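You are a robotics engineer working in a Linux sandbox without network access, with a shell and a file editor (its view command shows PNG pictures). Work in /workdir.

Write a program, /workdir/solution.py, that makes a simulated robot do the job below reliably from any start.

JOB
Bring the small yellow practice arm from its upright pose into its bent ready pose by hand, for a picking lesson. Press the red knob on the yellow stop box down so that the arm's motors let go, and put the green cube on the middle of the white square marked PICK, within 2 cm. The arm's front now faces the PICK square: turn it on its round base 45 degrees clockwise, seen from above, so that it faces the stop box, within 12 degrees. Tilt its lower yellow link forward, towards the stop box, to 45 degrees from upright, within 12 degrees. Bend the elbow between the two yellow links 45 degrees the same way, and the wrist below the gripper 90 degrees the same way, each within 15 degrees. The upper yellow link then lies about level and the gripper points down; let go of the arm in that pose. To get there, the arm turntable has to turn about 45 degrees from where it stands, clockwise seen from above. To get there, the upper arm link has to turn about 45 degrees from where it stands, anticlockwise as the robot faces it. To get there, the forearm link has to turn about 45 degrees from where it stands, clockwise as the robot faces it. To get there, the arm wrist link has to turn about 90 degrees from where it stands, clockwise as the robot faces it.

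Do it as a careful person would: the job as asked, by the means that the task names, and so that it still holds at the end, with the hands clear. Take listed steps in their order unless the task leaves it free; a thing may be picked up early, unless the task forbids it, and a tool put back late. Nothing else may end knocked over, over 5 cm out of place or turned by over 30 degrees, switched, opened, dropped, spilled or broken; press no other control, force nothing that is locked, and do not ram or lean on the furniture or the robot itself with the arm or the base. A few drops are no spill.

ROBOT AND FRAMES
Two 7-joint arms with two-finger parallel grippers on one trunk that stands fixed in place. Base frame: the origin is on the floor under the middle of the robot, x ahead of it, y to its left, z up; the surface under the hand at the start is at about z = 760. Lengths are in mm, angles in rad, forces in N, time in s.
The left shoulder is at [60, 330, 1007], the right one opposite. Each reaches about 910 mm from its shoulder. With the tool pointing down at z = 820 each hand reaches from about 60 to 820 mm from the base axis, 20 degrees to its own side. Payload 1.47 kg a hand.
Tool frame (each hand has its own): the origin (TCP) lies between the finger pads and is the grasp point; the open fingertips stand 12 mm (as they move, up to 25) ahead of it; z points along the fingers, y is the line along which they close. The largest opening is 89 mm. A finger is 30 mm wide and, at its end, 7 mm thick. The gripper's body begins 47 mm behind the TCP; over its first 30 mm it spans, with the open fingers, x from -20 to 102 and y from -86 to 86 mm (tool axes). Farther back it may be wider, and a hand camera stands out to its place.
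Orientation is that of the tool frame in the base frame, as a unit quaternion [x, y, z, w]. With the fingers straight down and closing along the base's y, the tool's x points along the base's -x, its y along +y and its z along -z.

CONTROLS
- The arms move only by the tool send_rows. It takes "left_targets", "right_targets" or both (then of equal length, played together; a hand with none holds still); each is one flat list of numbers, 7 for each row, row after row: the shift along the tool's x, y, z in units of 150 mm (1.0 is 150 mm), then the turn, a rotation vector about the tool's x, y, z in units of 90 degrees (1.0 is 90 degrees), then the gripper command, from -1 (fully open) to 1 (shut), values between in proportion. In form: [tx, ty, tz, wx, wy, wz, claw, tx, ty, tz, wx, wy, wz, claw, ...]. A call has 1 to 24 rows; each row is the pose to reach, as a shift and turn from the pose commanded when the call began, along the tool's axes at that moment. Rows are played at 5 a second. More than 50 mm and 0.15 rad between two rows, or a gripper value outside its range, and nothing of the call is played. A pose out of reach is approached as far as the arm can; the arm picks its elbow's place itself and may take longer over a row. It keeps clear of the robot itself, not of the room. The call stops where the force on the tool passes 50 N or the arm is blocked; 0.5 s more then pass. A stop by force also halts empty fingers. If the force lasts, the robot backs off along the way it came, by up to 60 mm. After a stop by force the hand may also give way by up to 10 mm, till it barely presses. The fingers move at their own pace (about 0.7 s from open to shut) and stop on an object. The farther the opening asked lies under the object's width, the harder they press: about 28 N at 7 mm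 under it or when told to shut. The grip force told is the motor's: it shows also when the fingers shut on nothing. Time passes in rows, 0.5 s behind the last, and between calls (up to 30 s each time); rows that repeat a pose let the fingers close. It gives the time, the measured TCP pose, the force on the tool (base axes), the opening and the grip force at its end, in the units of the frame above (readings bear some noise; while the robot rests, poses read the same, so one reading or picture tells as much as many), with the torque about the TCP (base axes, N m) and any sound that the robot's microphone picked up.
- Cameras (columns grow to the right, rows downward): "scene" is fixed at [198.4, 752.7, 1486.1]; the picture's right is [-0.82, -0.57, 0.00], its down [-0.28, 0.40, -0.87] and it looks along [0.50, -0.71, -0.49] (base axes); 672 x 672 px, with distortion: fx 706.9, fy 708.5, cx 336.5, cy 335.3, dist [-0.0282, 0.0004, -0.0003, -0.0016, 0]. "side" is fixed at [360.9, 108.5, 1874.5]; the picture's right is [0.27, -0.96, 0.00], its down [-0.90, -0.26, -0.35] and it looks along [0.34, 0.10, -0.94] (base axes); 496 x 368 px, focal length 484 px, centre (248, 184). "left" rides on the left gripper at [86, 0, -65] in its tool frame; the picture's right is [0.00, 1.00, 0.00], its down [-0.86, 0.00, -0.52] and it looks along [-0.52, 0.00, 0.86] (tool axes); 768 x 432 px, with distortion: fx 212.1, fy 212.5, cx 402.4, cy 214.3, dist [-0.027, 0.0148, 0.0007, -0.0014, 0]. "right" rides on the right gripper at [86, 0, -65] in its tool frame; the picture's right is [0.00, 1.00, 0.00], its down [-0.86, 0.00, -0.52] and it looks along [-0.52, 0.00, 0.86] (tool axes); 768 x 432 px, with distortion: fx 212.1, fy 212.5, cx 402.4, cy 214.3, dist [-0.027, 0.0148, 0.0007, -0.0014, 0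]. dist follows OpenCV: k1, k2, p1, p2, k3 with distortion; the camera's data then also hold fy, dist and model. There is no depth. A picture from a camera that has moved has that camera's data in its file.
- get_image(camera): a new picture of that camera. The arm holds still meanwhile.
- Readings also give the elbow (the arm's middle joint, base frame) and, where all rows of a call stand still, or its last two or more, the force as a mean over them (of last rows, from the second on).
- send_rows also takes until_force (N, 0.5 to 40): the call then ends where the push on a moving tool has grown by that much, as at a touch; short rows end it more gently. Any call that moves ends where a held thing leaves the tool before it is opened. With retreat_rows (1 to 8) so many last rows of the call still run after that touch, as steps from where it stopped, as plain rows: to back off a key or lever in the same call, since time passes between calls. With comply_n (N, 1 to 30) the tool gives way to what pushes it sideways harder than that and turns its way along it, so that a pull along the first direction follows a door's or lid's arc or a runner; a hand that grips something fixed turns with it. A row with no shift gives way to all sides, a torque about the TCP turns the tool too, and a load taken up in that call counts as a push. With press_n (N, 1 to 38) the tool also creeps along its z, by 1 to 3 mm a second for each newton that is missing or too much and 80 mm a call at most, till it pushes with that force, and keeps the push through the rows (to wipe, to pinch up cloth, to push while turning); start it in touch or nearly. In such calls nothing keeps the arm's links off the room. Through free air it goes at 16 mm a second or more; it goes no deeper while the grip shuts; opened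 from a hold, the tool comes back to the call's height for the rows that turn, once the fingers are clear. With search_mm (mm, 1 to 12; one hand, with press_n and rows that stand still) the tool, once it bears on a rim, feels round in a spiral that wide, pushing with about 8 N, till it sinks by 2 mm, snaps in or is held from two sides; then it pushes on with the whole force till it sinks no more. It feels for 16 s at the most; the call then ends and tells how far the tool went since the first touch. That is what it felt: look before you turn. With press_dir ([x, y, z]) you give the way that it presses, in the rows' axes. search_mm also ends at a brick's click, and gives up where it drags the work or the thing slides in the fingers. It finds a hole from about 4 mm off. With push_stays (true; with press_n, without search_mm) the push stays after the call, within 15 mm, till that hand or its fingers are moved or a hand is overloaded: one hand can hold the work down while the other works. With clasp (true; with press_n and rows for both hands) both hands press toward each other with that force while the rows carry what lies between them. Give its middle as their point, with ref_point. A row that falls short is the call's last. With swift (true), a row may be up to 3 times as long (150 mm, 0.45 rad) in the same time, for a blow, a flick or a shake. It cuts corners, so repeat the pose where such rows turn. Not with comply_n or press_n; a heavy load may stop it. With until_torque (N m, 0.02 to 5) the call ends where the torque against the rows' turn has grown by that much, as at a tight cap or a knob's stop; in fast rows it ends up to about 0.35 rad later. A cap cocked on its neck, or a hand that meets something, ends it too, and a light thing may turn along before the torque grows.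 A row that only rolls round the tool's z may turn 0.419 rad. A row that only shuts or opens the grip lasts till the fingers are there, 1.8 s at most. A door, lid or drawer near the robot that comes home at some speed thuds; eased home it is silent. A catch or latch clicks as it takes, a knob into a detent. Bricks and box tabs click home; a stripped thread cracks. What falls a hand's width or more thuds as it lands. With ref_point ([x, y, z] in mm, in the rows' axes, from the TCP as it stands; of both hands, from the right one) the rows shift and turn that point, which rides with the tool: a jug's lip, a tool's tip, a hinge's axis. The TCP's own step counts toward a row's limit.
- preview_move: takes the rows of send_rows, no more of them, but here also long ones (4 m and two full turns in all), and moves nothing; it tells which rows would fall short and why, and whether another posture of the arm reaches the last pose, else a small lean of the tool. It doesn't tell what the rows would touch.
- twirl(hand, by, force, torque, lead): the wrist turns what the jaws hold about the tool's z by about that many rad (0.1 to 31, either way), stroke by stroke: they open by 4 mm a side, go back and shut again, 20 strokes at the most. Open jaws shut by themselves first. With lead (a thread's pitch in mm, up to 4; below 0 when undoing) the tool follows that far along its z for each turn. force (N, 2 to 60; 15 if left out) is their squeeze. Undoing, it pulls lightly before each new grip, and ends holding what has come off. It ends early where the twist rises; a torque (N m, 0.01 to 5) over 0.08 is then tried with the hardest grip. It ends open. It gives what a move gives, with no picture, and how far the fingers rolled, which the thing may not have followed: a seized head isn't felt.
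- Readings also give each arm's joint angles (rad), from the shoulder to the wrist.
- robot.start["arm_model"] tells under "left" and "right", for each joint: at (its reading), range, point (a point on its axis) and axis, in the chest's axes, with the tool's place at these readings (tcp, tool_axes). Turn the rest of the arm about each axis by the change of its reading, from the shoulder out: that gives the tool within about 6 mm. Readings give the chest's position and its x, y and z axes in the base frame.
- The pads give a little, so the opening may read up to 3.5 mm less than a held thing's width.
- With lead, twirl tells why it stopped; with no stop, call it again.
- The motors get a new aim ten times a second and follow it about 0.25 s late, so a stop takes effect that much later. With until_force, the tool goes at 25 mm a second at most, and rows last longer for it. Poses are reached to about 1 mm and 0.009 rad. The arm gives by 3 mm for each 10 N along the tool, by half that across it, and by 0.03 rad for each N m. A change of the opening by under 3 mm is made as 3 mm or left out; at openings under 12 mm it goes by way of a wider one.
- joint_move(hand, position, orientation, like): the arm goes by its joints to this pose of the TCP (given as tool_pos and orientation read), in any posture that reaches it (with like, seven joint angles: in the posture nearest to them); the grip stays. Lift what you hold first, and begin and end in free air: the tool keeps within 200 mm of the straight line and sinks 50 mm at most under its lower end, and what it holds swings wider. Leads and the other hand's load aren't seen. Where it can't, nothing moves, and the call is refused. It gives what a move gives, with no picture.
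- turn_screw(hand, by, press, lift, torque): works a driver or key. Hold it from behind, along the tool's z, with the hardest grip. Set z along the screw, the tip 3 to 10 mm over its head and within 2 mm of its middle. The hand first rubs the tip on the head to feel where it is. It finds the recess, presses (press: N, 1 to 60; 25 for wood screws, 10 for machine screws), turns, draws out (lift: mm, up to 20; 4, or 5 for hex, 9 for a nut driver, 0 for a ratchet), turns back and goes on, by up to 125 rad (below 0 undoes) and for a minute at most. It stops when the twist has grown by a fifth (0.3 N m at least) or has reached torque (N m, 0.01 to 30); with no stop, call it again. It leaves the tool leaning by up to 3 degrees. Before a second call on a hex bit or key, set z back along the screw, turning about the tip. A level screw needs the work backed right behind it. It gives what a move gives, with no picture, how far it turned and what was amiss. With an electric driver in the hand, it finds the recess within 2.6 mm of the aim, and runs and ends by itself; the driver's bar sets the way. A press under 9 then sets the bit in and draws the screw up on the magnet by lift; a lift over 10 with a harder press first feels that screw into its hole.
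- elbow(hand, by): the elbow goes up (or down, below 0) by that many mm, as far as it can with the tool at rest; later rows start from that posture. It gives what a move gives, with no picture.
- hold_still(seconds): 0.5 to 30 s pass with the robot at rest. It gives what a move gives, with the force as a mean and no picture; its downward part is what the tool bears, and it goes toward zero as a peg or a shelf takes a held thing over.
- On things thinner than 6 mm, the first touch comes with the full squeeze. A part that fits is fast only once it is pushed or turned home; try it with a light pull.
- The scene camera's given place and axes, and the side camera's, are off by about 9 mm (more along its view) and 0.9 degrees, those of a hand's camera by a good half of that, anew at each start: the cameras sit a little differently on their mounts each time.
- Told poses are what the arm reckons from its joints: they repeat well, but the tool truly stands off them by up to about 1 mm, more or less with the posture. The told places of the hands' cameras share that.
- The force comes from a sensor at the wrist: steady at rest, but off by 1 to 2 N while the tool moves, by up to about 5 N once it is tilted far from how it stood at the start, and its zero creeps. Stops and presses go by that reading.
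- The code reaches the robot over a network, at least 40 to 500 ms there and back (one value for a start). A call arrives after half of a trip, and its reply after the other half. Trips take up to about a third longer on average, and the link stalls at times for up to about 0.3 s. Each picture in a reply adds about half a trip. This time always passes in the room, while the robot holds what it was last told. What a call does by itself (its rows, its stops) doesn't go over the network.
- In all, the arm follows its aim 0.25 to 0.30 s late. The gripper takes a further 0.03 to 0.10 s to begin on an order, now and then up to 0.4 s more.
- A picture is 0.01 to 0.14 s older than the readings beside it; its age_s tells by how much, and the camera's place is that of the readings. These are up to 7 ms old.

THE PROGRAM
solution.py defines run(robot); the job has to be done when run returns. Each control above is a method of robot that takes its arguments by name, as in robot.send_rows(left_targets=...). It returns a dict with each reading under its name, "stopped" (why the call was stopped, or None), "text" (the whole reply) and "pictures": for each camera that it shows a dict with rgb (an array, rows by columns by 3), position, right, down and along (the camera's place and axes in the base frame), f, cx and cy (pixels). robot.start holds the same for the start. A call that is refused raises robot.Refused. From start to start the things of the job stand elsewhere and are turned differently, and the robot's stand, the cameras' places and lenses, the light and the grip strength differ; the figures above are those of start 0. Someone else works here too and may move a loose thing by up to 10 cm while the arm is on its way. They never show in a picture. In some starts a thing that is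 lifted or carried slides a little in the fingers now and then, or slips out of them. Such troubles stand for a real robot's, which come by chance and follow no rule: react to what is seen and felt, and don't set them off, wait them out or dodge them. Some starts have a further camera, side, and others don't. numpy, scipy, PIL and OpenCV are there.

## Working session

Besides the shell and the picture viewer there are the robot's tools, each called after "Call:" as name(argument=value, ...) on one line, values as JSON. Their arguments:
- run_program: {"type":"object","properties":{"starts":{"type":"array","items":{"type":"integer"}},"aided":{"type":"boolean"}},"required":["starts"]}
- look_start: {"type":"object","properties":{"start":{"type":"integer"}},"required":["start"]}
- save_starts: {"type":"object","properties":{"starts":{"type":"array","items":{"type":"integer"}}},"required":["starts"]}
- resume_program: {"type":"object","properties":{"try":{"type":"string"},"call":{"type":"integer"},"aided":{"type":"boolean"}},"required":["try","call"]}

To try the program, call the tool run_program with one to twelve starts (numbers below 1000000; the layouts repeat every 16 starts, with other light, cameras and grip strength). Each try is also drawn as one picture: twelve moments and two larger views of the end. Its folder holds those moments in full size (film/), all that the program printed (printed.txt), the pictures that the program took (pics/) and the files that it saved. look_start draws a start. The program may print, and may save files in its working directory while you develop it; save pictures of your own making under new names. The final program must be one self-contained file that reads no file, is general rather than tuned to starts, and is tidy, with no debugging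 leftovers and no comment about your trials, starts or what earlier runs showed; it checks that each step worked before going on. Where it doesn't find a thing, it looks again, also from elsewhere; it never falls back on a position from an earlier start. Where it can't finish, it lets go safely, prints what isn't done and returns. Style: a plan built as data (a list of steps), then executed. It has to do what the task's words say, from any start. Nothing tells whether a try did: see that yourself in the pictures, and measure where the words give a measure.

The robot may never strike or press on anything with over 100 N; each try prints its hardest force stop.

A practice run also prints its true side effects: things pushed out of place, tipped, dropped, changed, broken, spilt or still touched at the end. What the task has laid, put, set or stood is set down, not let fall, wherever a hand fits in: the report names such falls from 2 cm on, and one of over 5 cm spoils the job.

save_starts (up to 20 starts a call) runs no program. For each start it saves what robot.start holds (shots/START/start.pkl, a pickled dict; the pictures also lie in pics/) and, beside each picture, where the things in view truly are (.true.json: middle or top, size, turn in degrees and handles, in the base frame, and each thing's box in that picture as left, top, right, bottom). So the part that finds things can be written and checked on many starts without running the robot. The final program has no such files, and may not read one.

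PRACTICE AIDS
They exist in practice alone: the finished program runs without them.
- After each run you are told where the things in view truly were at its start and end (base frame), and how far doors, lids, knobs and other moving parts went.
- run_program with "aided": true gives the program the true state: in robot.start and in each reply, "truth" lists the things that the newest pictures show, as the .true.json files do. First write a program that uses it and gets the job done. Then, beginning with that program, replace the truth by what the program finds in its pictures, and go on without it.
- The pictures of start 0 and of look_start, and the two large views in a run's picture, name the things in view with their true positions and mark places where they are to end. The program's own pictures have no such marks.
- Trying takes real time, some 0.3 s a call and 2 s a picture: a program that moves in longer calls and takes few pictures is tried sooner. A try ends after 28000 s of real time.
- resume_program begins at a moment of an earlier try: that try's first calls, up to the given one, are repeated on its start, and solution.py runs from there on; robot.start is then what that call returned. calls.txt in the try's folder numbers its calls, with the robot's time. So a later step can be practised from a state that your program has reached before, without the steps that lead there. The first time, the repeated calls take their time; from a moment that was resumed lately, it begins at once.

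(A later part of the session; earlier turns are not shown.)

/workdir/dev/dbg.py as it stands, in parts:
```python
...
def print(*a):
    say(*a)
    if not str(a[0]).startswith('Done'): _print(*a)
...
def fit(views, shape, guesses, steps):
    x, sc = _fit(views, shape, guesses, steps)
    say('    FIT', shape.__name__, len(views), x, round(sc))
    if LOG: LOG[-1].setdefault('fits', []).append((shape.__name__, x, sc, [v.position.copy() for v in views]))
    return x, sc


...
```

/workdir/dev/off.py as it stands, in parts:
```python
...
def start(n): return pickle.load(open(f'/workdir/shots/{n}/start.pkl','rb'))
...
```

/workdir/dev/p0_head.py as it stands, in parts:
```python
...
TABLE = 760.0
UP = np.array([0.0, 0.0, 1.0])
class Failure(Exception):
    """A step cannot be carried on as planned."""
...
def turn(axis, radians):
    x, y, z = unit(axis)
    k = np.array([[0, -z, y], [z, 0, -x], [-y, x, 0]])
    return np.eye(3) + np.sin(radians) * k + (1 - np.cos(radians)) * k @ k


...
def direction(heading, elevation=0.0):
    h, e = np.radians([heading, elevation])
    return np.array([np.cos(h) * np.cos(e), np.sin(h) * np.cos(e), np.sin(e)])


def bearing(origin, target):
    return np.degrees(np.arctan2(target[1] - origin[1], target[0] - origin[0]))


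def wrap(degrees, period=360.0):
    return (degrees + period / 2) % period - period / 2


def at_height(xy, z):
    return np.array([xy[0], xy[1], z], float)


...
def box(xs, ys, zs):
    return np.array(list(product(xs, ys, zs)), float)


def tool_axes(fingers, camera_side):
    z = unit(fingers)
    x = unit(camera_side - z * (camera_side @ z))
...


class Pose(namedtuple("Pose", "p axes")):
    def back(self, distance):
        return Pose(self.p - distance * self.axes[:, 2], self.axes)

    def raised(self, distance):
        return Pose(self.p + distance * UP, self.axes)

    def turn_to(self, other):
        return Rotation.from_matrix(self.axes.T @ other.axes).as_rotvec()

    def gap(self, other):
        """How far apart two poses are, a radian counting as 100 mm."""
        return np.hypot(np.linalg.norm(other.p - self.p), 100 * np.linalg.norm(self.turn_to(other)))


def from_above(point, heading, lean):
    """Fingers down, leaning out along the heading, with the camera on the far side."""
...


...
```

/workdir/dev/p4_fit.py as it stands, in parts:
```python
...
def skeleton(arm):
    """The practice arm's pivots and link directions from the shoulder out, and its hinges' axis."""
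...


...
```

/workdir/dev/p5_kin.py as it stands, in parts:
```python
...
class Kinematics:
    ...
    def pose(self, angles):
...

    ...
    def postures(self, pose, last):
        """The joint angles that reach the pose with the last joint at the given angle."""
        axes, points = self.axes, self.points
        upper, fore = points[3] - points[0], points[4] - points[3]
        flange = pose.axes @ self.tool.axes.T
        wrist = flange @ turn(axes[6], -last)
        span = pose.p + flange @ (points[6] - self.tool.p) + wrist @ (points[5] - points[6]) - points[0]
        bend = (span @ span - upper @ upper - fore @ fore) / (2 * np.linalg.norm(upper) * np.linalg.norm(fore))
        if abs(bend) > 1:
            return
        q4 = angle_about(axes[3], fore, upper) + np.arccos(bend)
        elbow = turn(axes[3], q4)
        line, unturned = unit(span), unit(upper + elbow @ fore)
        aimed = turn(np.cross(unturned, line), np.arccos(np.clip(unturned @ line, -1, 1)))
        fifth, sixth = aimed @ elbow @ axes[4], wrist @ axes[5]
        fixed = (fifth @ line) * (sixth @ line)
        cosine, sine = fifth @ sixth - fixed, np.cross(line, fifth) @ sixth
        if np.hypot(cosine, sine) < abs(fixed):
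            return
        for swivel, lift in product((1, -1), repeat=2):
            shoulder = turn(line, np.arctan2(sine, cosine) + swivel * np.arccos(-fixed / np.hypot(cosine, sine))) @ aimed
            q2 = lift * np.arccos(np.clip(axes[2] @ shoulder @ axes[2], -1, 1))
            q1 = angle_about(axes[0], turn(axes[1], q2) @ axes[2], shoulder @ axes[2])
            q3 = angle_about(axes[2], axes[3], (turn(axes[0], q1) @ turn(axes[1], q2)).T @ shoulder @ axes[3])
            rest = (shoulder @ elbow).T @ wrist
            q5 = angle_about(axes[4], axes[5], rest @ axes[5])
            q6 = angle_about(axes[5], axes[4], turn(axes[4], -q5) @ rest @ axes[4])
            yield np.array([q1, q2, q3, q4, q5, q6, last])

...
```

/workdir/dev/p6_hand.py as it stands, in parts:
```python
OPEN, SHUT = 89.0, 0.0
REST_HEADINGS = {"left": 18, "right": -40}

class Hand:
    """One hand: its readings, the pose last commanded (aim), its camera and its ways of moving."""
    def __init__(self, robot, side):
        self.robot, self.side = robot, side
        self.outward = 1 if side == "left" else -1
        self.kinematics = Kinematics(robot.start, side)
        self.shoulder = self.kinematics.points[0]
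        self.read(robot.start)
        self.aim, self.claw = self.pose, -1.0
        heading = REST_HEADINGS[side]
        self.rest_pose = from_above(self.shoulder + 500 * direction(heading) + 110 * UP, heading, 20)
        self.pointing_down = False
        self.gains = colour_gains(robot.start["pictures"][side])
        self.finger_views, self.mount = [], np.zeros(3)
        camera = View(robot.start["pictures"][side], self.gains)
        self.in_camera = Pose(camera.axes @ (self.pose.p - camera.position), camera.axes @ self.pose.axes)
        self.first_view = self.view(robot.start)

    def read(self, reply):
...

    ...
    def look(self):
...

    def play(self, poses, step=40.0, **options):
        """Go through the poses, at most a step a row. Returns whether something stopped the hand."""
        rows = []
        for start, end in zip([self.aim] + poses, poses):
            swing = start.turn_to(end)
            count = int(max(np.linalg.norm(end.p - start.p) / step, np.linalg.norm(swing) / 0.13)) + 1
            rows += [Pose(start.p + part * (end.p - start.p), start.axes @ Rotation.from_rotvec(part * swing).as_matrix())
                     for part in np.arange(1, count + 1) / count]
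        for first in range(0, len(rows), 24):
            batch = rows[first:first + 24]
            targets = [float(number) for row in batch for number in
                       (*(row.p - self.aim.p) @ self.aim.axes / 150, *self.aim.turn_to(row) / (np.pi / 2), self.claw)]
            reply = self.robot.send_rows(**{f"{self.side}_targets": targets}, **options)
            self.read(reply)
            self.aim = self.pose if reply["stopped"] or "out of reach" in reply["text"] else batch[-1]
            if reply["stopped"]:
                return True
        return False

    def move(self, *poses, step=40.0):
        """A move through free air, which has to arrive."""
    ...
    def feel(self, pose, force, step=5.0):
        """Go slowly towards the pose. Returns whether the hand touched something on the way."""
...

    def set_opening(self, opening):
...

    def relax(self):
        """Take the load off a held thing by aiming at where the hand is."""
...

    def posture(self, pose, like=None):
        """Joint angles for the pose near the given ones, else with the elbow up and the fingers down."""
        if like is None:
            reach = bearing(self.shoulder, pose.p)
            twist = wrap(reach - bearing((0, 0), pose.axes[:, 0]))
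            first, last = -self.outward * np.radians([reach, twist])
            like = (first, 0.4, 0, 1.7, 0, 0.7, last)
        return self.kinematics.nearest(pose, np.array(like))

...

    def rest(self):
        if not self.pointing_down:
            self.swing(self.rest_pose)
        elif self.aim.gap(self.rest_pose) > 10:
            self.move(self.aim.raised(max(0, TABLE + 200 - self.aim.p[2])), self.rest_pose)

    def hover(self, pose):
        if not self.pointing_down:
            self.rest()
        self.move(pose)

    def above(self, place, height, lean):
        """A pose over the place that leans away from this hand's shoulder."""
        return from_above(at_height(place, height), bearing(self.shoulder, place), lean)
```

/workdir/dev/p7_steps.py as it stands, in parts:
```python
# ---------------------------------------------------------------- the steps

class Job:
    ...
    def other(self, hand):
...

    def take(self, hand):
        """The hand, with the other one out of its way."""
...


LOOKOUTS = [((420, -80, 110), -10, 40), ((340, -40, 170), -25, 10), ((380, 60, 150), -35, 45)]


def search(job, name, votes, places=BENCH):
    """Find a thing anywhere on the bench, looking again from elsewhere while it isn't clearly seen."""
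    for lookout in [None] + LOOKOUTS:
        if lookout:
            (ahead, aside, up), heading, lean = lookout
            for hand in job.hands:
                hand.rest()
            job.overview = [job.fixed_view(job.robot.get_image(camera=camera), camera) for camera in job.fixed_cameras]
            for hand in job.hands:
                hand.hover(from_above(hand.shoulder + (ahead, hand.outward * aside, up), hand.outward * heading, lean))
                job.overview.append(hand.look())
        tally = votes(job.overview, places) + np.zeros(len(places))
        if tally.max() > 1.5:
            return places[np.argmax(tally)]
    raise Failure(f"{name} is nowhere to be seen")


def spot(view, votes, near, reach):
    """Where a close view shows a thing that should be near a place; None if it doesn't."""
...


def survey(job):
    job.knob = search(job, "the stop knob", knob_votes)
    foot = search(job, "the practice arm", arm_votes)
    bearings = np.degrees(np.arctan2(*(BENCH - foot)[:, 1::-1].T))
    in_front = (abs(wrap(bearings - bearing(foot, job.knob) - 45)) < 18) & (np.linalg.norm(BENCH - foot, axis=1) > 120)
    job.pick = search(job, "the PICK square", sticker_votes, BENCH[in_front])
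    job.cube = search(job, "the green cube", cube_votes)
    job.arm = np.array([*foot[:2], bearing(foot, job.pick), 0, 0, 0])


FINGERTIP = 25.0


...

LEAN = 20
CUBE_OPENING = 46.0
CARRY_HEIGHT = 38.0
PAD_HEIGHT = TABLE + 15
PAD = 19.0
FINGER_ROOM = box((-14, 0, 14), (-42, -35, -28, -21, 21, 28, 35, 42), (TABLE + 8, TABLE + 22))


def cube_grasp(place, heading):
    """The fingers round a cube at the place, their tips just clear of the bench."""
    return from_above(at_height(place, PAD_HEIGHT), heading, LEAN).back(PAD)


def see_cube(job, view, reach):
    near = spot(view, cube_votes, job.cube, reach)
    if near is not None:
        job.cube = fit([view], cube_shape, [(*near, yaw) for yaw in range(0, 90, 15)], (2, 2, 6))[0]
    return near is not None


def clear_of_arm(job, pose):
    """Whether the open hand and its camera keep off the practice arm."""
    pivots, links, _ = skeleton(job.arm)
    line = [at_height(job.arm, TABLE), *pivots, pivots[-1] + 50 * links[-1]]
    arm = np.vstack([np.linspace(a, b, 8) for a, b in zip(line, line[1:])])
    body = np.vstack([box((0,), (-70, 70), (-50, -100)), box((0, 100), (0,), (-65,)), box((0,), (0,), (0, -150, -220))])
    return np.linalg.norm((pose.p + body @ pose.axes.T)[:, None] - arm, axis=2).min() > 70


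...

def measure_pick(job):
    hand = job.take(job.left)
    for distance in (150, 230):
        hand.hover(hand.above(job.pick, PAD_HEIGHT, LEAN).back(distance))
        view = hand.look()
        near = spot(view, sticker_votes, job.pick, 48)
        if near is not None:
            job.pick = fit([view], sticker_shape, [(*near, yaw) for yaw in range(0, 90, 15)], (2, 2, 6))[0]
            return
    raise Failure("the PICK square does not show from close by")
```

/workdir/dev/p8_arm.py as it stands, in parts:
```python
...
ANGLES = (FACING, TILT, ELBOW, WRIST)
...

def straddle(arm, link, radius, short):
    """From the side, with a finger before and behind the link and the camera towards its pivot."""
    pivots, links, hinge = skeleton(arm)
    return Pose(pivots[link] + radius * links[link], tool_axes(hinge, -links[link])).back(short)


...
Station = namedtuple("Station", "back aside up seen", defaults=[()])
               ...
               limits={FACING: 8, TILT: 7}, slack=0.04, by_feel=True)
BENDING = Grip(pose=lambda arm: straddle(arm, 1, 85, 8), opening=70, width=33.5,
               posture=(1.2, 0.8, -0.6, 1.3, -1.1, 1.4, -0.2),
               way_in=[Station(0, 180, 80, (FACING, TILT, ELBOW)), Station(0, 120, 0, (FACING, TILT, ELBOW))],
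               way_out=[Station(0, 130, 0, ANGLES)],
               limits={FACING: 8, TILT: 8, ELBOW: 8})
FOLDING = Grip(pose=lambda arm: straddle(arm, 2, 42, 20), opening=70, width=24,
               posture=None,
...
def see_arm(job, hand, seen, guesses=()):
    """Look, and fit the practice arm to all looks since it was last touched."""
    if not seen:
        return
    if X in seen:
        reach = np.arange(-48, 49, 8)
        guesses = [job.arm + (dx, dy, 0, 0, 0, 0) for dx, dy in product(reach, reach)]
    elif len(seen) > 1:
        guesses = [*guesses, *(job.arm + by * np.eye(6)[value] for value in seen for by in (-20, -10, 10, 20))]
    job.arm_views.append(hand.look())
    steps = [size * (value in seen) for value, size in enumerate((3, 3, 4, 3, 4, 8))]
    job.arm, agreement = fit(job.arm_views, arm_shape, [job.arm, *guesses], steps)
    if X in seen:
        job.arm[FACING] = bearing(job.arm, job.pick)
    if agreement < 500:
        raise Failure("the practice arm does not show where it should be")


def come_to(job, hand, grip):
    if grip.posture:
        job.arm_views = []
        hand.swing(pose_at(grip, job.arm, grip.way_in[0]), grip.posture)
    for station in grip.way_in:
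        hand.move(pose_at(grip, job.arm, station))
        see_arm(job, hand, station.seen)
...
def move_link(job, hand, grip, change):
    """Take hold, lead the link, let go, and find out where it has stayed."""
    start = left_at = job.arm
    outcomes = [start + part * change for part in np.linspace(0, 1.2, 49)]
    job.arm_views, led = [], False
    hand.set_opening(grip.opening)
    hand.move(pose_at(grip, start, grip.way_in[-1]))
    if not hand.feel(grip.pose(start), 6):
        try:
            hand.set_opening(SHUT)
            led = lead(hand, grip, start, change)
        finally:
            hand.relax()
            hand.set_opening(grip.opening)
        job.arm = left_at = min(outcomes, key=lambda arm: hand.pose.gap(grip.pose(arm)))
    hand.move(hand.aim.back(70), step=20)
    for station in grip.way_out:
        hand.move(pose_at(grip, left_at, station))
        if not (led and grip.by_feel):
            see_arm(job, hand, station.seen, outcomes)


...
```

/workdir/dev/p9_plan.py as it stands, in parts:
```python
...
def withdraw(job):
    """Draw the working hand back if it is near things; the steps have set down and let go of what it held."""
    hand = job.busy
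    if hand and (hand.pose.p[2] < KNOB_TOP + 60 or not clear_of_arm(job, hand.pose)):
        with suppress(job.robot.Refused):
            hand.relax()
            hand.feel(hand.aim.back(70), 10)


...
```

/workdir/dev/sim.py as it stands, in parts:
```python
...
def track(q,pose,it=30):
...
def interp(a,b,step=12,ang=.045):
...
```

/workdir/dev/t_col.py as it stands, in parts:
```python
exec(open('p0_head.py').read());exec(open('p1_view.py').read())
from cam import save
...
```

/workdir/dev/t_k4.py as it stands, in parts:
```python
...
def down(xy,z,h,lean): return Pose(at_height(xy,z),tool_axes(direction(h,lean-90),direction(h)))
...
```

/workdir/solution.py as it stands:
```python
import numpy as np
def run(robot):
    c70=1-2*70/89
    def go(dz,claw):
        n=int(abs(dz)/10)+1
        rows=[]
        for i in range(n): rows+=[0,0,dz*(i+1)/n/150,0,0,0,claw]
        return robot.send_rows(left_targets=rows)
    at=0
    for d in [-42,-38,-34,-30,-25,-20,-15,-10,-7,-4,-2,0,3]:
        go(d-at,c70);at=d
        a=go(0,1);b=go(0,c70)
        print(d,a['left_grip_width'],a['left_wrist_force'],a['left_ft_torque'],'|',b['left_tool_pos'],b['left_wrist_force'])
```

```bash
cd /workdir/dev; cat sim.py t2.py off.py | cut -c1-220
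```

```text
from off import *
K=Kinematics(start(4),'left')
def jac(q):
    R=np.eye(3);t=np.zeros(3);P=[];A=[]
    for i in range(7):
        P.append(R@K.points[i]+t);A.append(R@K.axes[i]);Ri=turn(K.axes[i],q[i]);t=t+R@(K.points[i]-Ri@K.points[i]);R=R@Ri
    p=R@K.tool.p+t;P=np.array(P);A=np.array(A)
    return Pose(p,R@K.tool.axes),np.vstack([np.cross(A,p-P).T/1000,A.T*.3]),P
def track(q,pose,it=30):
    q=np.array(q,float)
    for _ in range(it):
        c,J,P=jac(q);e=np.r_[(pose.p-c.p)/1000,.3*c.axes@c.turn_to(pose)]
        if np.linalg.norm(e)<1e-5: break
        d=J.T@np.linalg.solve(J@J.T+1e-6*np.eye(6),e);q=np.clip(q+d*min(1,.2/abs(d).max()),K.limits[:,0],K.limits[:,1])
    return q,np.linalg.norm(e)*1000,648.9-np.linalg.norm(P[4]-P[0]),np.linalg.svd(J)[1][-1],P
def interp(a,b,step=12,ang=.045):
    sw=a.turn_to(b);n=int(max(np.linalg.norm(b.p-a.p)/step,np.linalg.norm(sw)/ang))+1
    return [Pose(a.p+t*(b.p-a.p),a.axes@Rotation.from_rotvec(t*sw).as_matrix()) for t in np.arange(1,n+1)/n]
def follow(q,poses):
    out=[];c=jac(q)[0]
    for p in poses:
        for r in interp(c,p):
            q1,e,m,s,P=track(q,r,12);out.append((s,abs(q1-q).max(),m,(np.minimum(q1-K.limits[:,0],K.limits[:,1]-q1)).min(),e));q=q1
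            if e>.3: return None,np.array(out)
        c=p
    return q,np.array(out)
from sim import *
def body(q):
    p,_,P=jac(q)
    B=np.vstack([box((-15,15),(-52,52),(12,-20)),box((-20,30),(-86,86),(-47,-77)),box((102,),(-25,25),(-47,-90)),box((-40,40),(-40,40),(-120,-180))])
    return np.vstack([p.p+B@p.axes.T]),P
def armpts(arm):
    piv,l,_=skeleton(arm);line=[at_height(arm,TABLE),*piv,piv[-1]+50*l[-1]]
    return np.vstack([np.linspace(a,b,12) for a,b in zip(line,line[1:])])
def swing(q0,q1,arm,y0):
    A=armpts(arm);o=[]
    for t in np.linspace(0,1,41):
        B,P=body(q0+t*(q1-q0));e=P[3]
        rack=np.hypot(max(e[0]+60,0),max(y0+550-e[1],0))
        p=jac(q0+t*(q1-q0))[0].p;a,b=jac(q0)[0].p,jac(q1)[0].p;u=np.clip((p-a)@(b-a)/max((b-a)@(b-a),1),0,1)
        o.append((np.linalg.norm(B[:,None]-A,axis=2).min(),min(B[:,2].min(),P[3:,2].min()-45),rack,np.linalg.norm(p-a-u*(b-a)),min(a[2],b[2])-p[2]))
    o=np.array(o);return 'clear %.0f lowest %.0f rack %.0f dev %.0f sink %.0f'%(*o[:,:3].min(0),*o[:,3:].max(0))
def rep(name,q,poses):
    q1,o=follow(q,poses)
    print('   %-12s sv %.3f step %.2f reach %.0f lim %.2f'%(name,o[:,0].min(),o[:,1].max(),o[:,2].min(),o[:,3].min()),None if q1 is None else (q1.round(1),jac(q1)[2][3].round(0)))
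    return q1
if __name__=='__main__':
  r=type('R',(),{})();r.start=start(4);H=Hand(r,'left')
  for y0 in (-22,30,80,130):
    print(y0);arm=np.array([901,y0,180,0,0,0.]);q=H.posture(H.rest_pose)
    for name,g,ch in (('turn',TURNING,(0,0,-45,0,0,0)),('tilt',TILTING,(0,0,0,45,0,0)),('bend',BENDING,(0,0,0,0,45,0)),('fold',FOLDING,(0,0,0,0,0,90))):
        ch=np.array(ch,float);way=[pose_at(g,arm,s) for s in g.way_in]
        if g.posture:
            q1=K.nearest(way[0],np.array(g.posture));print('  ',name,'swing',swing(q,q1,arm,y0),q1.round(1));q=q1
        q=rep('in',q,way+[g.pose(arm).back(65),g.pose(arm)])
        q=rep('arc',q,[g.pose(arm+t*ch) for t in np.linspace(0,1.08,20)]);arm=arm+ch
        q=rep('out',q,[g.pose(arm).back(70)]+[pose_at(g,arm,s) for s in g.way_out])
    place = pose_at(FOLDING, arm, Station(0, 230, 70)).p
    q=rep('check',q,[Pose(place, tool_axes(direction(arm[FACING] - 90, -15), UP))])
import json,pickle,sys,time,glob
for f in sorted(glob.glob('/workdir/dev/p[0-9]_*.py')): exec(compile(open(f).read(),f,'exec'))
from cam import save
np.set_printoptions(precision=2,suppress=True,linewidth=170)
def lp(path):
    path=path if path[0]=='/' else '/workdir/'+path
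    d=json.load(open(path+'.json'));d['rgb']=cv2.imread(path+'.png')[:,:,::-1].copy();return d
CAMAX=np.array([[0,1,0],[-0.8572,0,-0.515],[-0.515,0,0.8572]])
def tool_of(d):
    u,_,vt=np.linalg.svd(np.array([d['right'],d['down'],d['along']],float));A=u@vt
    R=A.T@CAMAX
    return Pose(np.array(d['position'])-R@np.array([86,0,-65.]),R)
def start(n): return pickle.load(open(f'/workdir/shots/{n}/start.pkl','rb'))
def tr(n):
    T={}
    for f in glob.glob(f'/workdir/shots/{n}/pics/*.true.json'):
        for t in json.load(open(f))['things']: T[t['name']]=t
    return T
def sview(s,cam):
    d=s['pictures'][cam];g=colour_gains(d)
    if cam in('left','right'):
        v=View(d,g);v.tool=Pose(np.array(s[cam+'_tool_pos']),Rotation.from_quat(s[cam+'_orientation']).as_matrix());v.opening=s[cam+'_grip_width'];return v
    return View(d,g)
STARTS=list(range(32))+[1000,1001,1002,1003]
def mount(n,h):
    s=start(n);R=Rotation.from_quat(s[h+'_orientation']).as_matrix()
    return R.T@(np.array(s['pictures'][h]['position'])-s[h+'_tool_pos'])
def hview(p,n,h='left',w=88.9):
    d=lp(p);t=tool_of(d);t=Pose(np.array(d['position'])-t.axes@mount(n,h),t.axes)
    v=View(d,colour_gains(start(n)['pictures'][h]),t,w);v.rgb=d['rgb']
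    v.position=v.position+t.axes@mount_error([sview(start(n),h)]);return v
def ortho(v,p0,u,w,W,H,res):
    a,b=np.meshgrid(np.arange(W)*res,np.arange(H)*res)
    P=np.array(p0)+a[...,None]*np.array(u)+b[...,None]*np.array(w)
    uv=v.project(P).astype(np.float32)
    return cv2.remap(v.rgb,uv[...,0],uv[...,1],cv2.INTER_CUBIC)
def fk(K,q):
    R=np.eye(3);t=np.zeros(3);P=[]
    for i in range(7):
        P.append(R@K.points[i]+t);Ri=turn(K.axes[i],q[i]);t=t+R@(K.points[i]-Ri@K.points[i]);R=R@Ri
    return Pose(R@K.tool.p+t,R@K.tool.axes),np.array(P)
```

```bash
cd /workdir/dev; mkdir -p old; cp p[0-9]_*.py old/; python3 - <<'E'
import re
def sub(f,a,b,n=1):
    s=open(f).read();assert s.count(a)==n,(f,a,s.count(a));open(f,'w').write(s.replace(a,b))
# headers
s=open('p2_calib.py').read();open('p2_calib.py','w').write("# ---------------------------------------------------------------- the hand in its own camera\n\n"+s.lstrip('\n'))
s=open('p6_hand.py').read();open('p6_hand.py','w').write("# ---------------------------------------------------------------- the hands\n\n"+s.lstrip('\n'))
sub('p5_kin.py',"""            shoulder = turn(line, np.arctan2(sine, cosine) + swivel * np.arccos(-fixed / np.hypot(cosine, sine))) @ aimed
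""","""            roll = np.arctan2(sine, cosine) + swivel * np.arccos(-fixed / np.hypot(cosine, sine))
            shoulder = turn(line, roll) @ aimed
""")
sub('p0_head.py','''    def gap(self, other):''','''    def toward(self, other, part):
        swing = Rotation.from_rotvec(part * self.turn_to(other)).as_matrix()
        return Pose(self.p + part * (other.p - self.p), self.axes @ swing)

    def gap(self, other):''')
sub('p0_head.py','''class Pose(namedtuple("Pose", "p axes")):
''','''class Pose(namedtuple("Pose", "p axes")):
    """A tool's place, and its axes as columns."""

''')
sub('p6_hand.py','''            swing = start.turn_to(end)
            count = int(max(np.linalg.norm(end.p - start.p) / step, np.linalg.norm(swing) / 0.13)) + 1
            rows += [Pose(start.p + part * (end.p - start.p), start.axes @ Rotation.from_rotvec(part * swing).as_matrix())
                     for part in np.arange(1, count + 1) / count]
''','''            count = int(max(np.linalg.norm(end.p - start.p) / step, np.linalg.norm(start.turn_to(end)) / 0.13)) + 1
            rows += [start.toward(end, row / count) for row in range(1, count + 1)]
''')
sub('p6_hand.py','''    def posture(self, pose, like=None):''','''    def draw_back(self):
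        """Back out gently from between things, opening wide if the fingers catch."""
        clear = self.aim.back(60)
        for _ in range(3):
            if not self.feel(clear, 10):
                return
            self.relax()
            self.set_opening(OPEN)
        raise Failure(f"the {self.side} hand is caught")

    def posture(self, pose, like=None):''')
sub('p6_hand.py','''        heading = REST_HEADINGS[side]
        self.rest_pose = from_above(self.shoulder + 500 * direction(heading) + 110 * UP, heading, 20)
''','''        self.rest_pose = self.high_up(REST_HEADINGS[side], 500, 20)
''')
sub('p6_hand.py','''REST_HEADINGS = {"left": 18, "right": -40}''','''REST_HEADINGS = {"left": 18, "right": 40}''')
sub('p6_hand.py','''    def above(self, place, height, lean):''','''    def high_up(self, heading, distance, lean):
        """A pose well over the bench, on a heading from the shoulder that counts outward from straight ahead."""
        heading *= self.outward
        return from_above(self.shoulder + distance * direction(heading) + 110 * UP, heading, lean)

    def above(self, place, height, lean):''')
sub('p6_hand.py','''    def rest(self):
''','''    def rest(self):
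        """Go to this hand's own side, high up, with the fingers down."""
''')
sub('p6_hand.py','''    def hover(self, pose):
''','''    def hover(self, pose):
        """Go to a pose with the fingers down, from whatever posture."""
''')
sub('p7_steps.py','''LOOKOUTS = [((420, -80, 110), -10, 40), ((340, -40, 170), -25, 10), ((380, 60, 150), -35, 45)]
''','''# Other places to look from: heading, distance from the shoulder and lean.
LOOKOUTS = [(-10, 500, 35), (-18, 470, 5), (5, 560, 45)]
''')
sub('p7_steps.py','''            (ahead, aside, up), heading, lean = lookout
''','')
sub('p7_steps.py','''hand.hover(from_above(hand.shoulder + (ahead, hand.outward * aside, up), hand.outward * heading, lean))
                job.overview.append(hand.look())''','''hand.hover(hand.high_up(*lookout))
                job.overview.append(hand.look())''')
sub('p7_steps.py','''def survey(job):
    job.knob = search(job, "the stop knob", knob_votes)
    foot = search(job, "the practice arm", arm_votes)
    bearings = np.degrees(np.arctan2(*(BENCH - foot)[:, 1::-1].T))
    in_front = (abs(wrap(bearings - bearing(foot, job.knob) - 45)) < 18) & (np.linalg.norm(BENCH - foot, axis=1) > 120)
    job.pick = search(job, "the PICK square", sticker_votes, BENCH[in_front])
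''','''def search_pick(job, foot):
    """PICK is the white square that lies 45 degrees anticlockwise of the stop box, seen from the arm's foot."""
    east, north, _ = (BENCH - at_height(foot, 0)).T
    askew = wrap(np.degrees(np.arctan2(north, east)) - bearing(foot, job.knob) - 45)
    return search(job, "the PICK square", sticker_votes, BENCH[(abs(askew) < 18) & (np.hypot(east, north) > 120)])


def survey(job):
    job.knob = search(job, "the stop knob", knob_votes)
    foot = search(job, "the practice arm", arm_votes)
    job.pick = search_pick(job, foot)
''')
sub('p7_steps.py','east, north, _ =','dx, dy, _ =');sub('p7_steps.py','np.arctan2(north, east)','np.arctan2(dy, dx)');sub('p7_steps.py','np.hypot(east, north)','np.hypot(dx, dy)')
s=open('p7_steps.py').read()
i=s.index('def measure_pick');s=s[:i].rstrip('\n')+'\n'
new='''def measure_pick(job):
    for distance in (150, 230, 190):
        hand = job.take(job.left)
        hand.hover(hand.above(job.pick, PAD_HEIGHT, LEAN).back(distance))
        view = hand.look()
        near = spot(view, sticker_votes, job.pick, 48)
        if near is not None:
            job.pick = fit([view], sticker_shape, [(*near, yaw) for yaw in range(0, 90, 15)], (2, 2, 6))[0]
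            return
        job.overview = []
        job.pick = search_pick(job, job.arm)
    raise Failure("the PICK square does not show from close by")


'''
s=s.replace('def cube_grasp(',new+'def cube_grasp(')
s=s.replace('FINGERTIP = 25.0\n','# ---------------------------------------------------------------- the stop knob\n\nFINGERTIP = 25.0\n')
s=s.replace('LEAN = 20\n','# ---------------------------------------------------------------- the cube\n\nLEAN = 20\n')
s=s.replace('-- the steps\n','-- getting to know the bench\n')
s=s.replace('''    body = np.vstack([box((0,), (-70, 70), (-50, -100)), box((0, 100), (0,), (-65,)), box((0,), (0,), (0, -150, -220))])
    return np.linalg.norm((pose.p + body @ pose.axes.T)[:, None] - arm, axis=2).min() > 70''','''    return np.linalg.norm((pose.p + HAND_BODY @ pose.axes.T)[:, None] - arm, axis=2).min() > 70''')
s=s.replace('''(TABLE + 8, TABLE + 22))
''','''(TABLE + 8, TABLE + 22))
HAND_BODY = np.vstack([box((0,), (-70, 70), (-50, -100)), box((100,), (0,), (-65,)),
                       box((0,), (0,), (0, -65, -150, -220))])
''')
s=s.replace('''def see_cube(job, view, reach):
''','''def see_cube(job, view, reach):
    """Measure the cube if the view shows it within reach of its last place. Returns whether it does."""
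''')
open('p7_steps.py','w').write(s)
sub('p8_arm.py','straddle(arm, 1, 85, 8)','straddle(arm, 1, 85, 20)')
sub('p8_arm.py','''def straddle(arm, link, radius, short):
    """From the side, with a finger before and behind the link and the camera towards its pivot."""
    pivots, links, hinge = skeleton(arm)
    return Pose(pivots[link] + radius * links[link], tool_axes(hinge, -links[link])).back(short)
''','''def straddle(arm, link, radius):
    """From the side, with a finger before and behind the link and the camera towards its pivot.

    The pads are centred on the near side plate; deeper in they would sink between the plates.
    """
    pivots, links, hinge = skeleton(arm)
    return Pose(pivots[link] + radius * links[link], tool_axes(hinge, -links[link])).back(20)
''')
sub('p8_arm.py','straddle(arm, 1, 85, 20)','straddle(arm, 1, 85)');sub('p8_arm.py','straddle(arm, 2, 42, 20)','straddle(arm, 2, 42)')
sub('p8_arm.py','Station(0, 180, 80, (FACING, TILT, ELBOW)), Station(0, 120, 0, (FACING, TILT, ELBOW))','Station(0, 168, 80, (FACING, TILT, ELBOW)), Station(0, 108, 0, (FACING, TILT, ELBOW))')
sub('p8_arm.py','way_out=[Station(0, 130, 0, ANGLES)]','way_out=[Station(0, 118, 0, ANGLES)]')
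sub('p8_arm.py','''    job.arm_views.append(hand.look())
    steps = [size * (value in seen) for value, size in enumerate((3, 3, 4, 3, 4, 8))]
    job.arm, agreement = fit(job.arm_views, arm_shape, [job.arm, *guesses], steps)
    if X in seen:
        job.arm[FACING] = bearing(job.arm, job.pick)
    if agreement < 500:
        raise Failure("the practice arm does not show where it should be")
''','''    steps = [size * (value in seen) for value, size in enumerate((3, 3, 4, 3, 4, 8))]
    station = hand.aim
    for place in (station, station.back(40).raised(40)):
        hand.move(place)
        job.arm_views.append(hand.look())
        arm, agreement = fit(job.arm_views, arm_shape, [job.arm, *guesses], steps)
        if agreement > 500:
            job.arm = arm
            if X in seen:
                job.arm[FACING] = bearing(arm, job.pick)
            hand.move(station)
            return
    raise Failure("the practice arm does not show where it should be")
''')
sub('p8_arm.py',"    hand.move(hand.aim.back(70), step=20)\n","    hand.draw_back()\n")
sub('p9_plan.py','''        with suppress(job.robot.Refused):
            hand.relax()
            hand.feel(hand.aim.back(70), 10)
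''','''        with suppress(Failure, job.robot.Refused):
            hand.relax()
            hand.draw_back()
''')
E
./build.sh; awk 'length>120{print FILENAME": "FNR": "length}' p[0-9]_*.py; python3 t2.py 2>&1 | cut -c1-170
python3 - <<'E'
from t2 import *
r=type('R',(),{})();r.start=start(4);H=Hand(r,'left');q0=H.posture(H.rest_pose)
print(Hand(r,'right').rest_pose.p)
for L in LOOKOUTS:
    q=q0;E=[]
    for p in interp(H.rest_pose,H.high_up(*L)):
        q,e,m,s,P=track(q,p);E.append(P[3])
    print(L,H.high_up(*L).p,e,q.round(1),E[0],E[-1])
E
```

```text
1045 lines
-22
   turn swing clear 209 lowest 891 rack 230 dev 164 sink 109 [ 1.6  0.8 -1.2  2.1  0.6 -0.3  0.3]
   in           sv 0.033 step 0.15 reach 5 lim 0.50 (array([ 0.8,  1.5, -1.3,  0.7,  0.6,  0.3,  0.7]), array([ 303.,  158., 1022.]))
   arc          sv 0.024 step 0.19 reach 3 lim 0.50 (array([ 0.1,  1.4,  1. ,  0.6,  0.1,  0.3, -1.1]), array([ 349.,  263., 1037.]))
   out          sv 0.050 step 0.22 reach 14 lim 0.67 (array([-0.7,  0.9,  1.3,  2. ,  0.2, -0.4, -1.1]), array([ 276.,  434., 1183.]))
   tilt swing clear 183 lowest 711 rack 349 dev 298 sink 283 [ 1.   0.4 -0.8  1.9  2.4  0.8  0.8]
   in           sv 0.037 step 0.15 reach 5 lim 0.58 (array([ 0.6,  1.3, -0.7,  0.7,  2.3,  0.6,  1.4]), array([ 326.,  205., 1058.]))
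   arc          sv 0.037 step 0.09 reach 5 lim 0.29 (array([ 0.6,  0.9, -0.6,  1.5,  2.7,  1.1,  0.8]), array([ 289.,  197., 1143.]))
   out          sv 0.089 step 0.05 reach 96 lim 0.11 (array([ 1.2,  0. , -0.6,  2.1,  2.8,  0.6,  0.3]), array([ 105.,  296., 1299.]))
   bend swing clear 162 lowest 918 rack 284 dev 208 sink 177 [ 1.2  0.9 -0.5  1.  -1.2  1.5 -0.6]
   in           sv 0.060 step 0.02 reach 25 lim 0.91 (array([ 0.9,  1. , -0.6,  1.1, -1.2,  1.2, -0.4]), array([ 244.,  129., 1127.]))
   arc          sv 0.069 step 0.06 reach 34 lim 0.94 (array([ 1. ,  1. , -0.6,  1.2, -1.2,  1.2,  0.6]), array([ 231.,  116., 1124.]))
   out          sv 0.085 step 0.02 reach 57 lim 0.95 (array([ 1.2,  1. , -0.6,  1.3, -1.1,  1.4,  0.5]), array([ 186.,   92., 1134.]))
   in           sv 0.092 step 0.07 reach 70 lim 1.02 (array([ 1.2,  0.8, -0.7,  1.7, -1.4,  1.1,  0.7]), array([ 183.,  133., 1193.]))
   arc          sv 0.099 step 0.05 reach 89 lim 0.57 (array([ 1.1,  1. , -0.7,  1.5, -1.2,  1.1,  2.4]), array([ 207.,  104., 1133.]))
   out          sv 0.100 step 0.02 reach 91 lim 0.59 (array([ 1.3,  0.9, -0.7,  1.5, -1.1,  1.3,  2.2]), array([ 150.,   82., 1145.]))
   check        sv 0.096 step 0.03 reach 85 lim 0.73 (array([ 1.4,  0.7, -0.6,  1.4, -0.9,  1.4,  2. ]), array([ 124.,  110., 1197.]))
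30
   turn swing clear 210 lowest 916 rack 276 dev 134 sink 83 [ 1.5  0.7 -1.1  2.2  0.5 -0.5  0.3]
   in           sv 0.060 step 0.09 reach 25 lim 0.64 (array([ 0.8,  1.3, -1. ,  1. ,  0.5,  0. ,  0.5]), array([ 287.,  143., 1054.]))
   arc          sv 0.052 step 0.15 reach 15 lim 0.50 (array([-0.2,  1.5,  1.3,  0.8, -0.5,  0.3, -0.8]), array([ 357.,  333., 1029.]))
   out          sv 0.063 step 0.12 reach 24 lim 0.54 (array([-0.8,  0.8,  1.2,  2.1, -0.5, -0.3, -0.4]), array([ 253.,  457., 1195.]))
   tilt swing clear 181 lowest 731 rack 336 dev 283 sink 267 [ 0.9  0.3 -0.7  2.   2.3  0.8  0.8]
   in           sv 0.064 step 0.10 reach 19 lim 0.65 (array([ 0.5,  1.1, -0.7,  0.9,  2.3,  0.8,  1.3]), array([ 319.,  212., 1093.]))
   arc          sv 0.064 step 0.06 reach 19 lim 0.37 (array([ 0.6,  0.9, -0.6,  1.5,  2.6,  1.2,  0.8]), array([ 295.,  219., 1153.]))
   out          sv 0.092 step 0.05 reach 106 lim 0.25 (array([ 1. , -0.1, -0.5,  2.2,  2.7,  0.6,  0.3]), array([  92.,  327., 1303.]))
   bend swing clear 158 lowest 913 rack 295 dev 212 sink 183 [ 1.2  0.7 -0.5  1.3 -1.2  1.5 -0.4]
   in           sv 0.087 step 0.02 reach 60 lim 1.08 (array([ 0.9,  0.9, -0.6,  1.3, -1.3,  1.1, -0.3]), array([ 236.,  145., 1160.]))
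   arc          sv 0.088 step 0.06 reach 60 lim 1.05 (array([ 1. ,  0.9, -0.6,  1.4, -1.3,  1.1,  0.7]), array([ 229.,  133., 1152.]))
   out          sv 0.099 step 0.02 reach 84 lim 1.06 (array([ 1.2,  0.8, -0.6,  1.5, -1.2,  1.3,  0.6]), array([ 182.,  112., 1169.]))
   in           sv 0.107 step 0.06 reach 104 lim 1.15 (array([ 1.1,  0.7, -0.7,  1.8, -1.5,  1.1,  0.8]), array([ 186.,  155., 1212.]))
   arc          sv 0.108 step 0.05 reach 114 lim 0.46 (array([ 1.1,  0.9, -0.7,  1.6, -1.4,  1.1,  2.5]), array([ 214.,  126., 1160.]))
   out          sv 0.109 step 0.02 reach 117 lim 0.48 (array([ 1.3,  0.8, -0.6,  1.7, -1.2,  1.3,  2.4]), array([ 156.,  106., 1178.]))
   check        sv 0.111 step 0.03 reach 124 lim 0.63 (array([ 1.4,  0.6, -0.5,  1.7, -1.1,  1.4,  2.1]), array([ 124.,  145., 1231.]))
80
   turn swing clear 210 lowest 935 rack 321 dev 115 sink 64 [ 1.4  0.5 -1.1  2.3  0.4 -0.6  0.3]
   in           sv 0.069 step 0.08 reach 44 lim 0.76 (array([ 0.8,  1.2, -0.9,  1.1,  0.4, -0.1,  0.5]), array([ 288.,  155., 1087.]))
   arc          sv 0.045 step 0.18 reach 22 lim 0.43 (array([-0.3,  1.5,  1.5,  0.9, -0.8,  0.4, -0.8]), array([ 354.,  375., 1016.]))
   out          sv 0.059 step 0.10 reach 31 lim 0.45 (array([-1. ,  0.9,  1.2,  2.1, -0.9, -0.3, -0.1]), array([ 238.,  497., 1178.]))
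   tilt swing clear 179 lowest 687 rack 327 dev 338 sink 316 [ 1.   0.3 -1.   2.   2.2  1.   0.9]
   in           sv 0.079 step 0.08 reach 30 lim 0.59 (array([ 0.6,  1.1, -0.8,  1. ,  2.4,  0.9,  1.3]), array([ 317.,  215., 1104.]))
   arc          sv 0.079 step 0.05 reach 30 lim 0.36 (array([ 0.6,  0.9, -0.7,  1.6,  2.6,  1.3,  0.9]), array([ 299.,  220., 1147.]))
   out          sv 0.090 step 0.04 reach 113 lim 0.35 (array([ 1.2, -0.2, -0.7,  2.3,  2.6,  0.6,  0.4]), array([  83.,  363., 1302.]))
   bend swing clear 155 lowest 921 rack 303 dev 197 sink 175 [ 1.3  0.6 -0.7  1.5 -1.2  1.3 -0.4]
   in           sv 0.095 step 0.02 reach 83 lim 1.12 (array([ 1. ,  0.8, -0.8,  1.4, -1.3,  1. , -0.2]), array([ 222.,  144., 1174.]))
   arc          sv 0.095 step 0.06 reach 83 lim 1.05 (array([ 1.1,  0.9, -0.8,  1.6, -1.3,  0.9,  0.8]), array([ 217.,  127., 1158.]))
   out          sv 0.102 step 0.03 reach 108 lim 1.06 (array([ 1.3,  0.8, -0.8,  1.7, -1.2,  1.1,  0.7]), array([ 161.,  110., 1181.]))
   in           sv 0.111 step 0.05 reach 135 lim 1.02 (array([ 1.2,  0.7, -0.9,  1.9, -1.5,  0.9,  0.9]), array([ 175.,  145., 1210.]))
   arc          sv 0.107 step 0.05 reach 135 lim 0.40 (array([ 1.1,  0.9, -0.9,  1.7, -1.3,  0.9,  2.6]), array([ 203.,  117., 1158.]))
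   out          sv 0.108 step 0.03 reach 139 lim 0.42 (array([ 1.4,  0.8, -0.8,  1.9, -1.2,  1.1,  2.4]), array([ 135.,  103., 1185.]))
   check        sv 0.113 step 0.04 reach 163 lim 0.58 (array([ 1.5,  0.5, -0.8,  1.9, -1. ,  1.3,  2.1]), array([ 101.,  161., 1248.]))
130
   turn swing clear 212 lowest 947 rack 367 dev 106 sink 53 [ 1.3  0.5 -1.1  2.4  0.2 -0.7  0.3]
   in           sv 0.077 step 0.07 reach 60 lim 0.69 (array([ 0.7,  1.1, -0.8,  1.3,  0.2, -0.2,  0.5]), array([ 293.,  179., 1114.]))
   arc          sv 0.032 step 0.24 reach 27 lim 0.37 (array([-0.4,  1.6,  1.6,  1. , -0.9,  0.5, -0.8]), array([ 348.,  407., 1005.]))
   out          sv 0.045 step 0.09 reach 35 lim 0.38 (array([-1.1,  1.1,  1.4,  2. , -1.2, -0.1, -0.1]), array([ 220.,  549., 1130.]))
   tilt swing clear 175 lowest 645 rack 309 dev 384 sink 360 [ 0.8  0.3 -0.9  2.1  2.1  1.   0.9]
   in           sv 0.085 step 0.07 reach 36 lim 0.65 (array([ 0.5,  1.1, -0.8,  1.1,  2.3,  1. ,  1.3]), array([ 320.,  237., 1117.]))
   arc          sv 0.085 step 0.04 reach 36 lim 0.45 (array([ 0.4,  0.9, -0.7,  1.6,  2.5,  1.4,  0.9]), array([ 308.,  250., 1152.]))
   out          sv 0.095 step 0.04 reach 113 lim 0.46 (array([ 0.9, -0.3, -0.6,  2.3,  2.4,  0.7,  0.5]), array([  63.,  377., 1301.]))
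   bend swing clear 150 lowest 909 rack 327 dev 209 sink 190 [ 1.4  0.6 -0.9  1.7 -1.3  1.2 -0.3]
   in           sv 0.098 step 0.03 reach 102 lim 1.15 (array([ 1. ,  0.8, -0.9,  1.5, -1.3,  0.9, -0.2]), array([ 218.,  150., 1185.]))
   arc          sv 0.098 step 0.06 reach 102 lim 1.06 (array([ 1.1,  0.9, -0.9,  1.7, -1.3,  0.8,  0.9]), array([ 216.,  132., 1165.]))
   out          sv 0.103 step 0.03 reach 127 lim 1.08 (array([ 1.3,  0.8, -0.9,  1.8, -1.3,  1. ,  0.8]), array([ 154.,  118., 1193.]))
   in           sv 0.107 step 0.05 reach 163 lim 0.91 (array([ 1.2,  0.7, -1. ,  2. , -1.6,  0.8,  1. ]), array([ 178.,  148., 1211.]))
   arc          sv 0.106 step 0.05 reach 152 lim 0.31 (array([ 1.1,  0.9, -0.9,  1.8, -1.4,  0.8,  2.6]), array([ 208.,  127., 1166.]))
   out          sv 0.107 step 0.03 reach 157 lim 0.33 (array([ 1.4,  0.7, -0.9,  2. , -1.3,  1.1,  2.5]), array([ 134.,  115., 1199.]))
   check        sv 0.112 step 0.04 reach 196 lim 0.50 (array([ 1.6,  0.4, -0.9,  2. , -1.1,  1.2,  2.2]), array([  96.,  189., 1267.]))
[ 443.16 -651.41 1116.9 ]
(-10, 500, 35) [ 552.67  243.16 1116.9 ] 4.175639019462386e-05 [-0.1 -0.4  0.2  2.2  0.1  0.7 -0.1] [  49.11  325.98 1304.3 ] [   3.36  315.96 1298.7 ]
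(-18, 470, 5) [ 507.26  184.75 1116.9 ] 5.1461704041143975e-05 [-0.  -0.1  0.3  1.7  0.   1.4 -0. ] [  51.87  326.76 1304.4 ] [  82.06  314.16 1303.31]
(5, 560, 45) [ 618.14  378.8  1116.9 ] 0.00020516220855640763 [-0.2 -0.2  0.1  2.2  0.1  0.4 -0. ] [  50.6   326.46 1304.35] [  47.86  322.02 1304.17]
```

```bash
cd /workdir/dev; cat > faults.py <<'E'

# ======== injected faults (development only)
def _blind(job): job.overview = []
def _wrong(job):
    job.knob = job.knob + (0, -220, 0); job.cube = job.cube + (60, 260, 0); job.pick = job.pick + (-60, -70, 0)
def _offpick(job): job.true_pick = job.pick; job.pick = job.pick + (-22, -20, 0)
def _onpick(job): job.pick = job.true_pick
def _ready(job, v): READY[:] = v
_move_link, _seen = move_link, set()
def _short_link(job, hand, grip, change):
    first = id(grip) not in _seen; _seen.add(id(grip))
    _move_link(job, hand, grip, change * (0.6 if first else 1))
_play = Hand.play; _dropped = []
def _drop_play(self, poses, step=40.0, **o):
    if step == 18 and not _dropped:
        _dropped.append(1)
        _play(self, [self.aim.toward(poses[0], 0.5)], step); self.set_opening(45); self.set_opening(SHUT)
        return True
    return _play(self, poses, step, **o)
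def _ins(before, action, *a):
    i = [k for k, s in enumerate(PLAN) if s.task.startswith(before)][0]; PLAN.insert(i, Step('fault', action, a))
if 'A' in FAULT: _ins('find', _blind); _ins('press', _wrong)
if 'B' in FAULT: Hand.play = _drop_play
if 'C' in FAULT: move_link = _short_link
if 'D' in FAULT:
    _ins('put the', _offpick); _ins('turn the', _onpick)
    _ins('bend the elbow', _ready, [0, 0, -45, 45, 25, 65]); _ins('check the pose', _ready, [0, 0, -45, 45, 45, 90])
E
cat > build.sh <<'E'
#!/bin/bash
cd /workdir/dev
python3 - "$@" <<'P'
import glob,sys
s='\n\n\n'.join(open(f).read().strip('\n') for f in sorted(glob.glob('p[0-9]_*.py')))+'\n'
if 'dbg' in sys.argv: s+=open('dbg.py').read()
if len(sys.argv)>2: s+=f'\nFAULT={sys.argv[2]!r}\n'+open('faults.py').read()
open('../solution.py','w').write(s);compile(s,'s','exec');print(len(s.split('\n')),'lines')
P
E
./build.sh dbg ABC
```

```text
1134 lines
```

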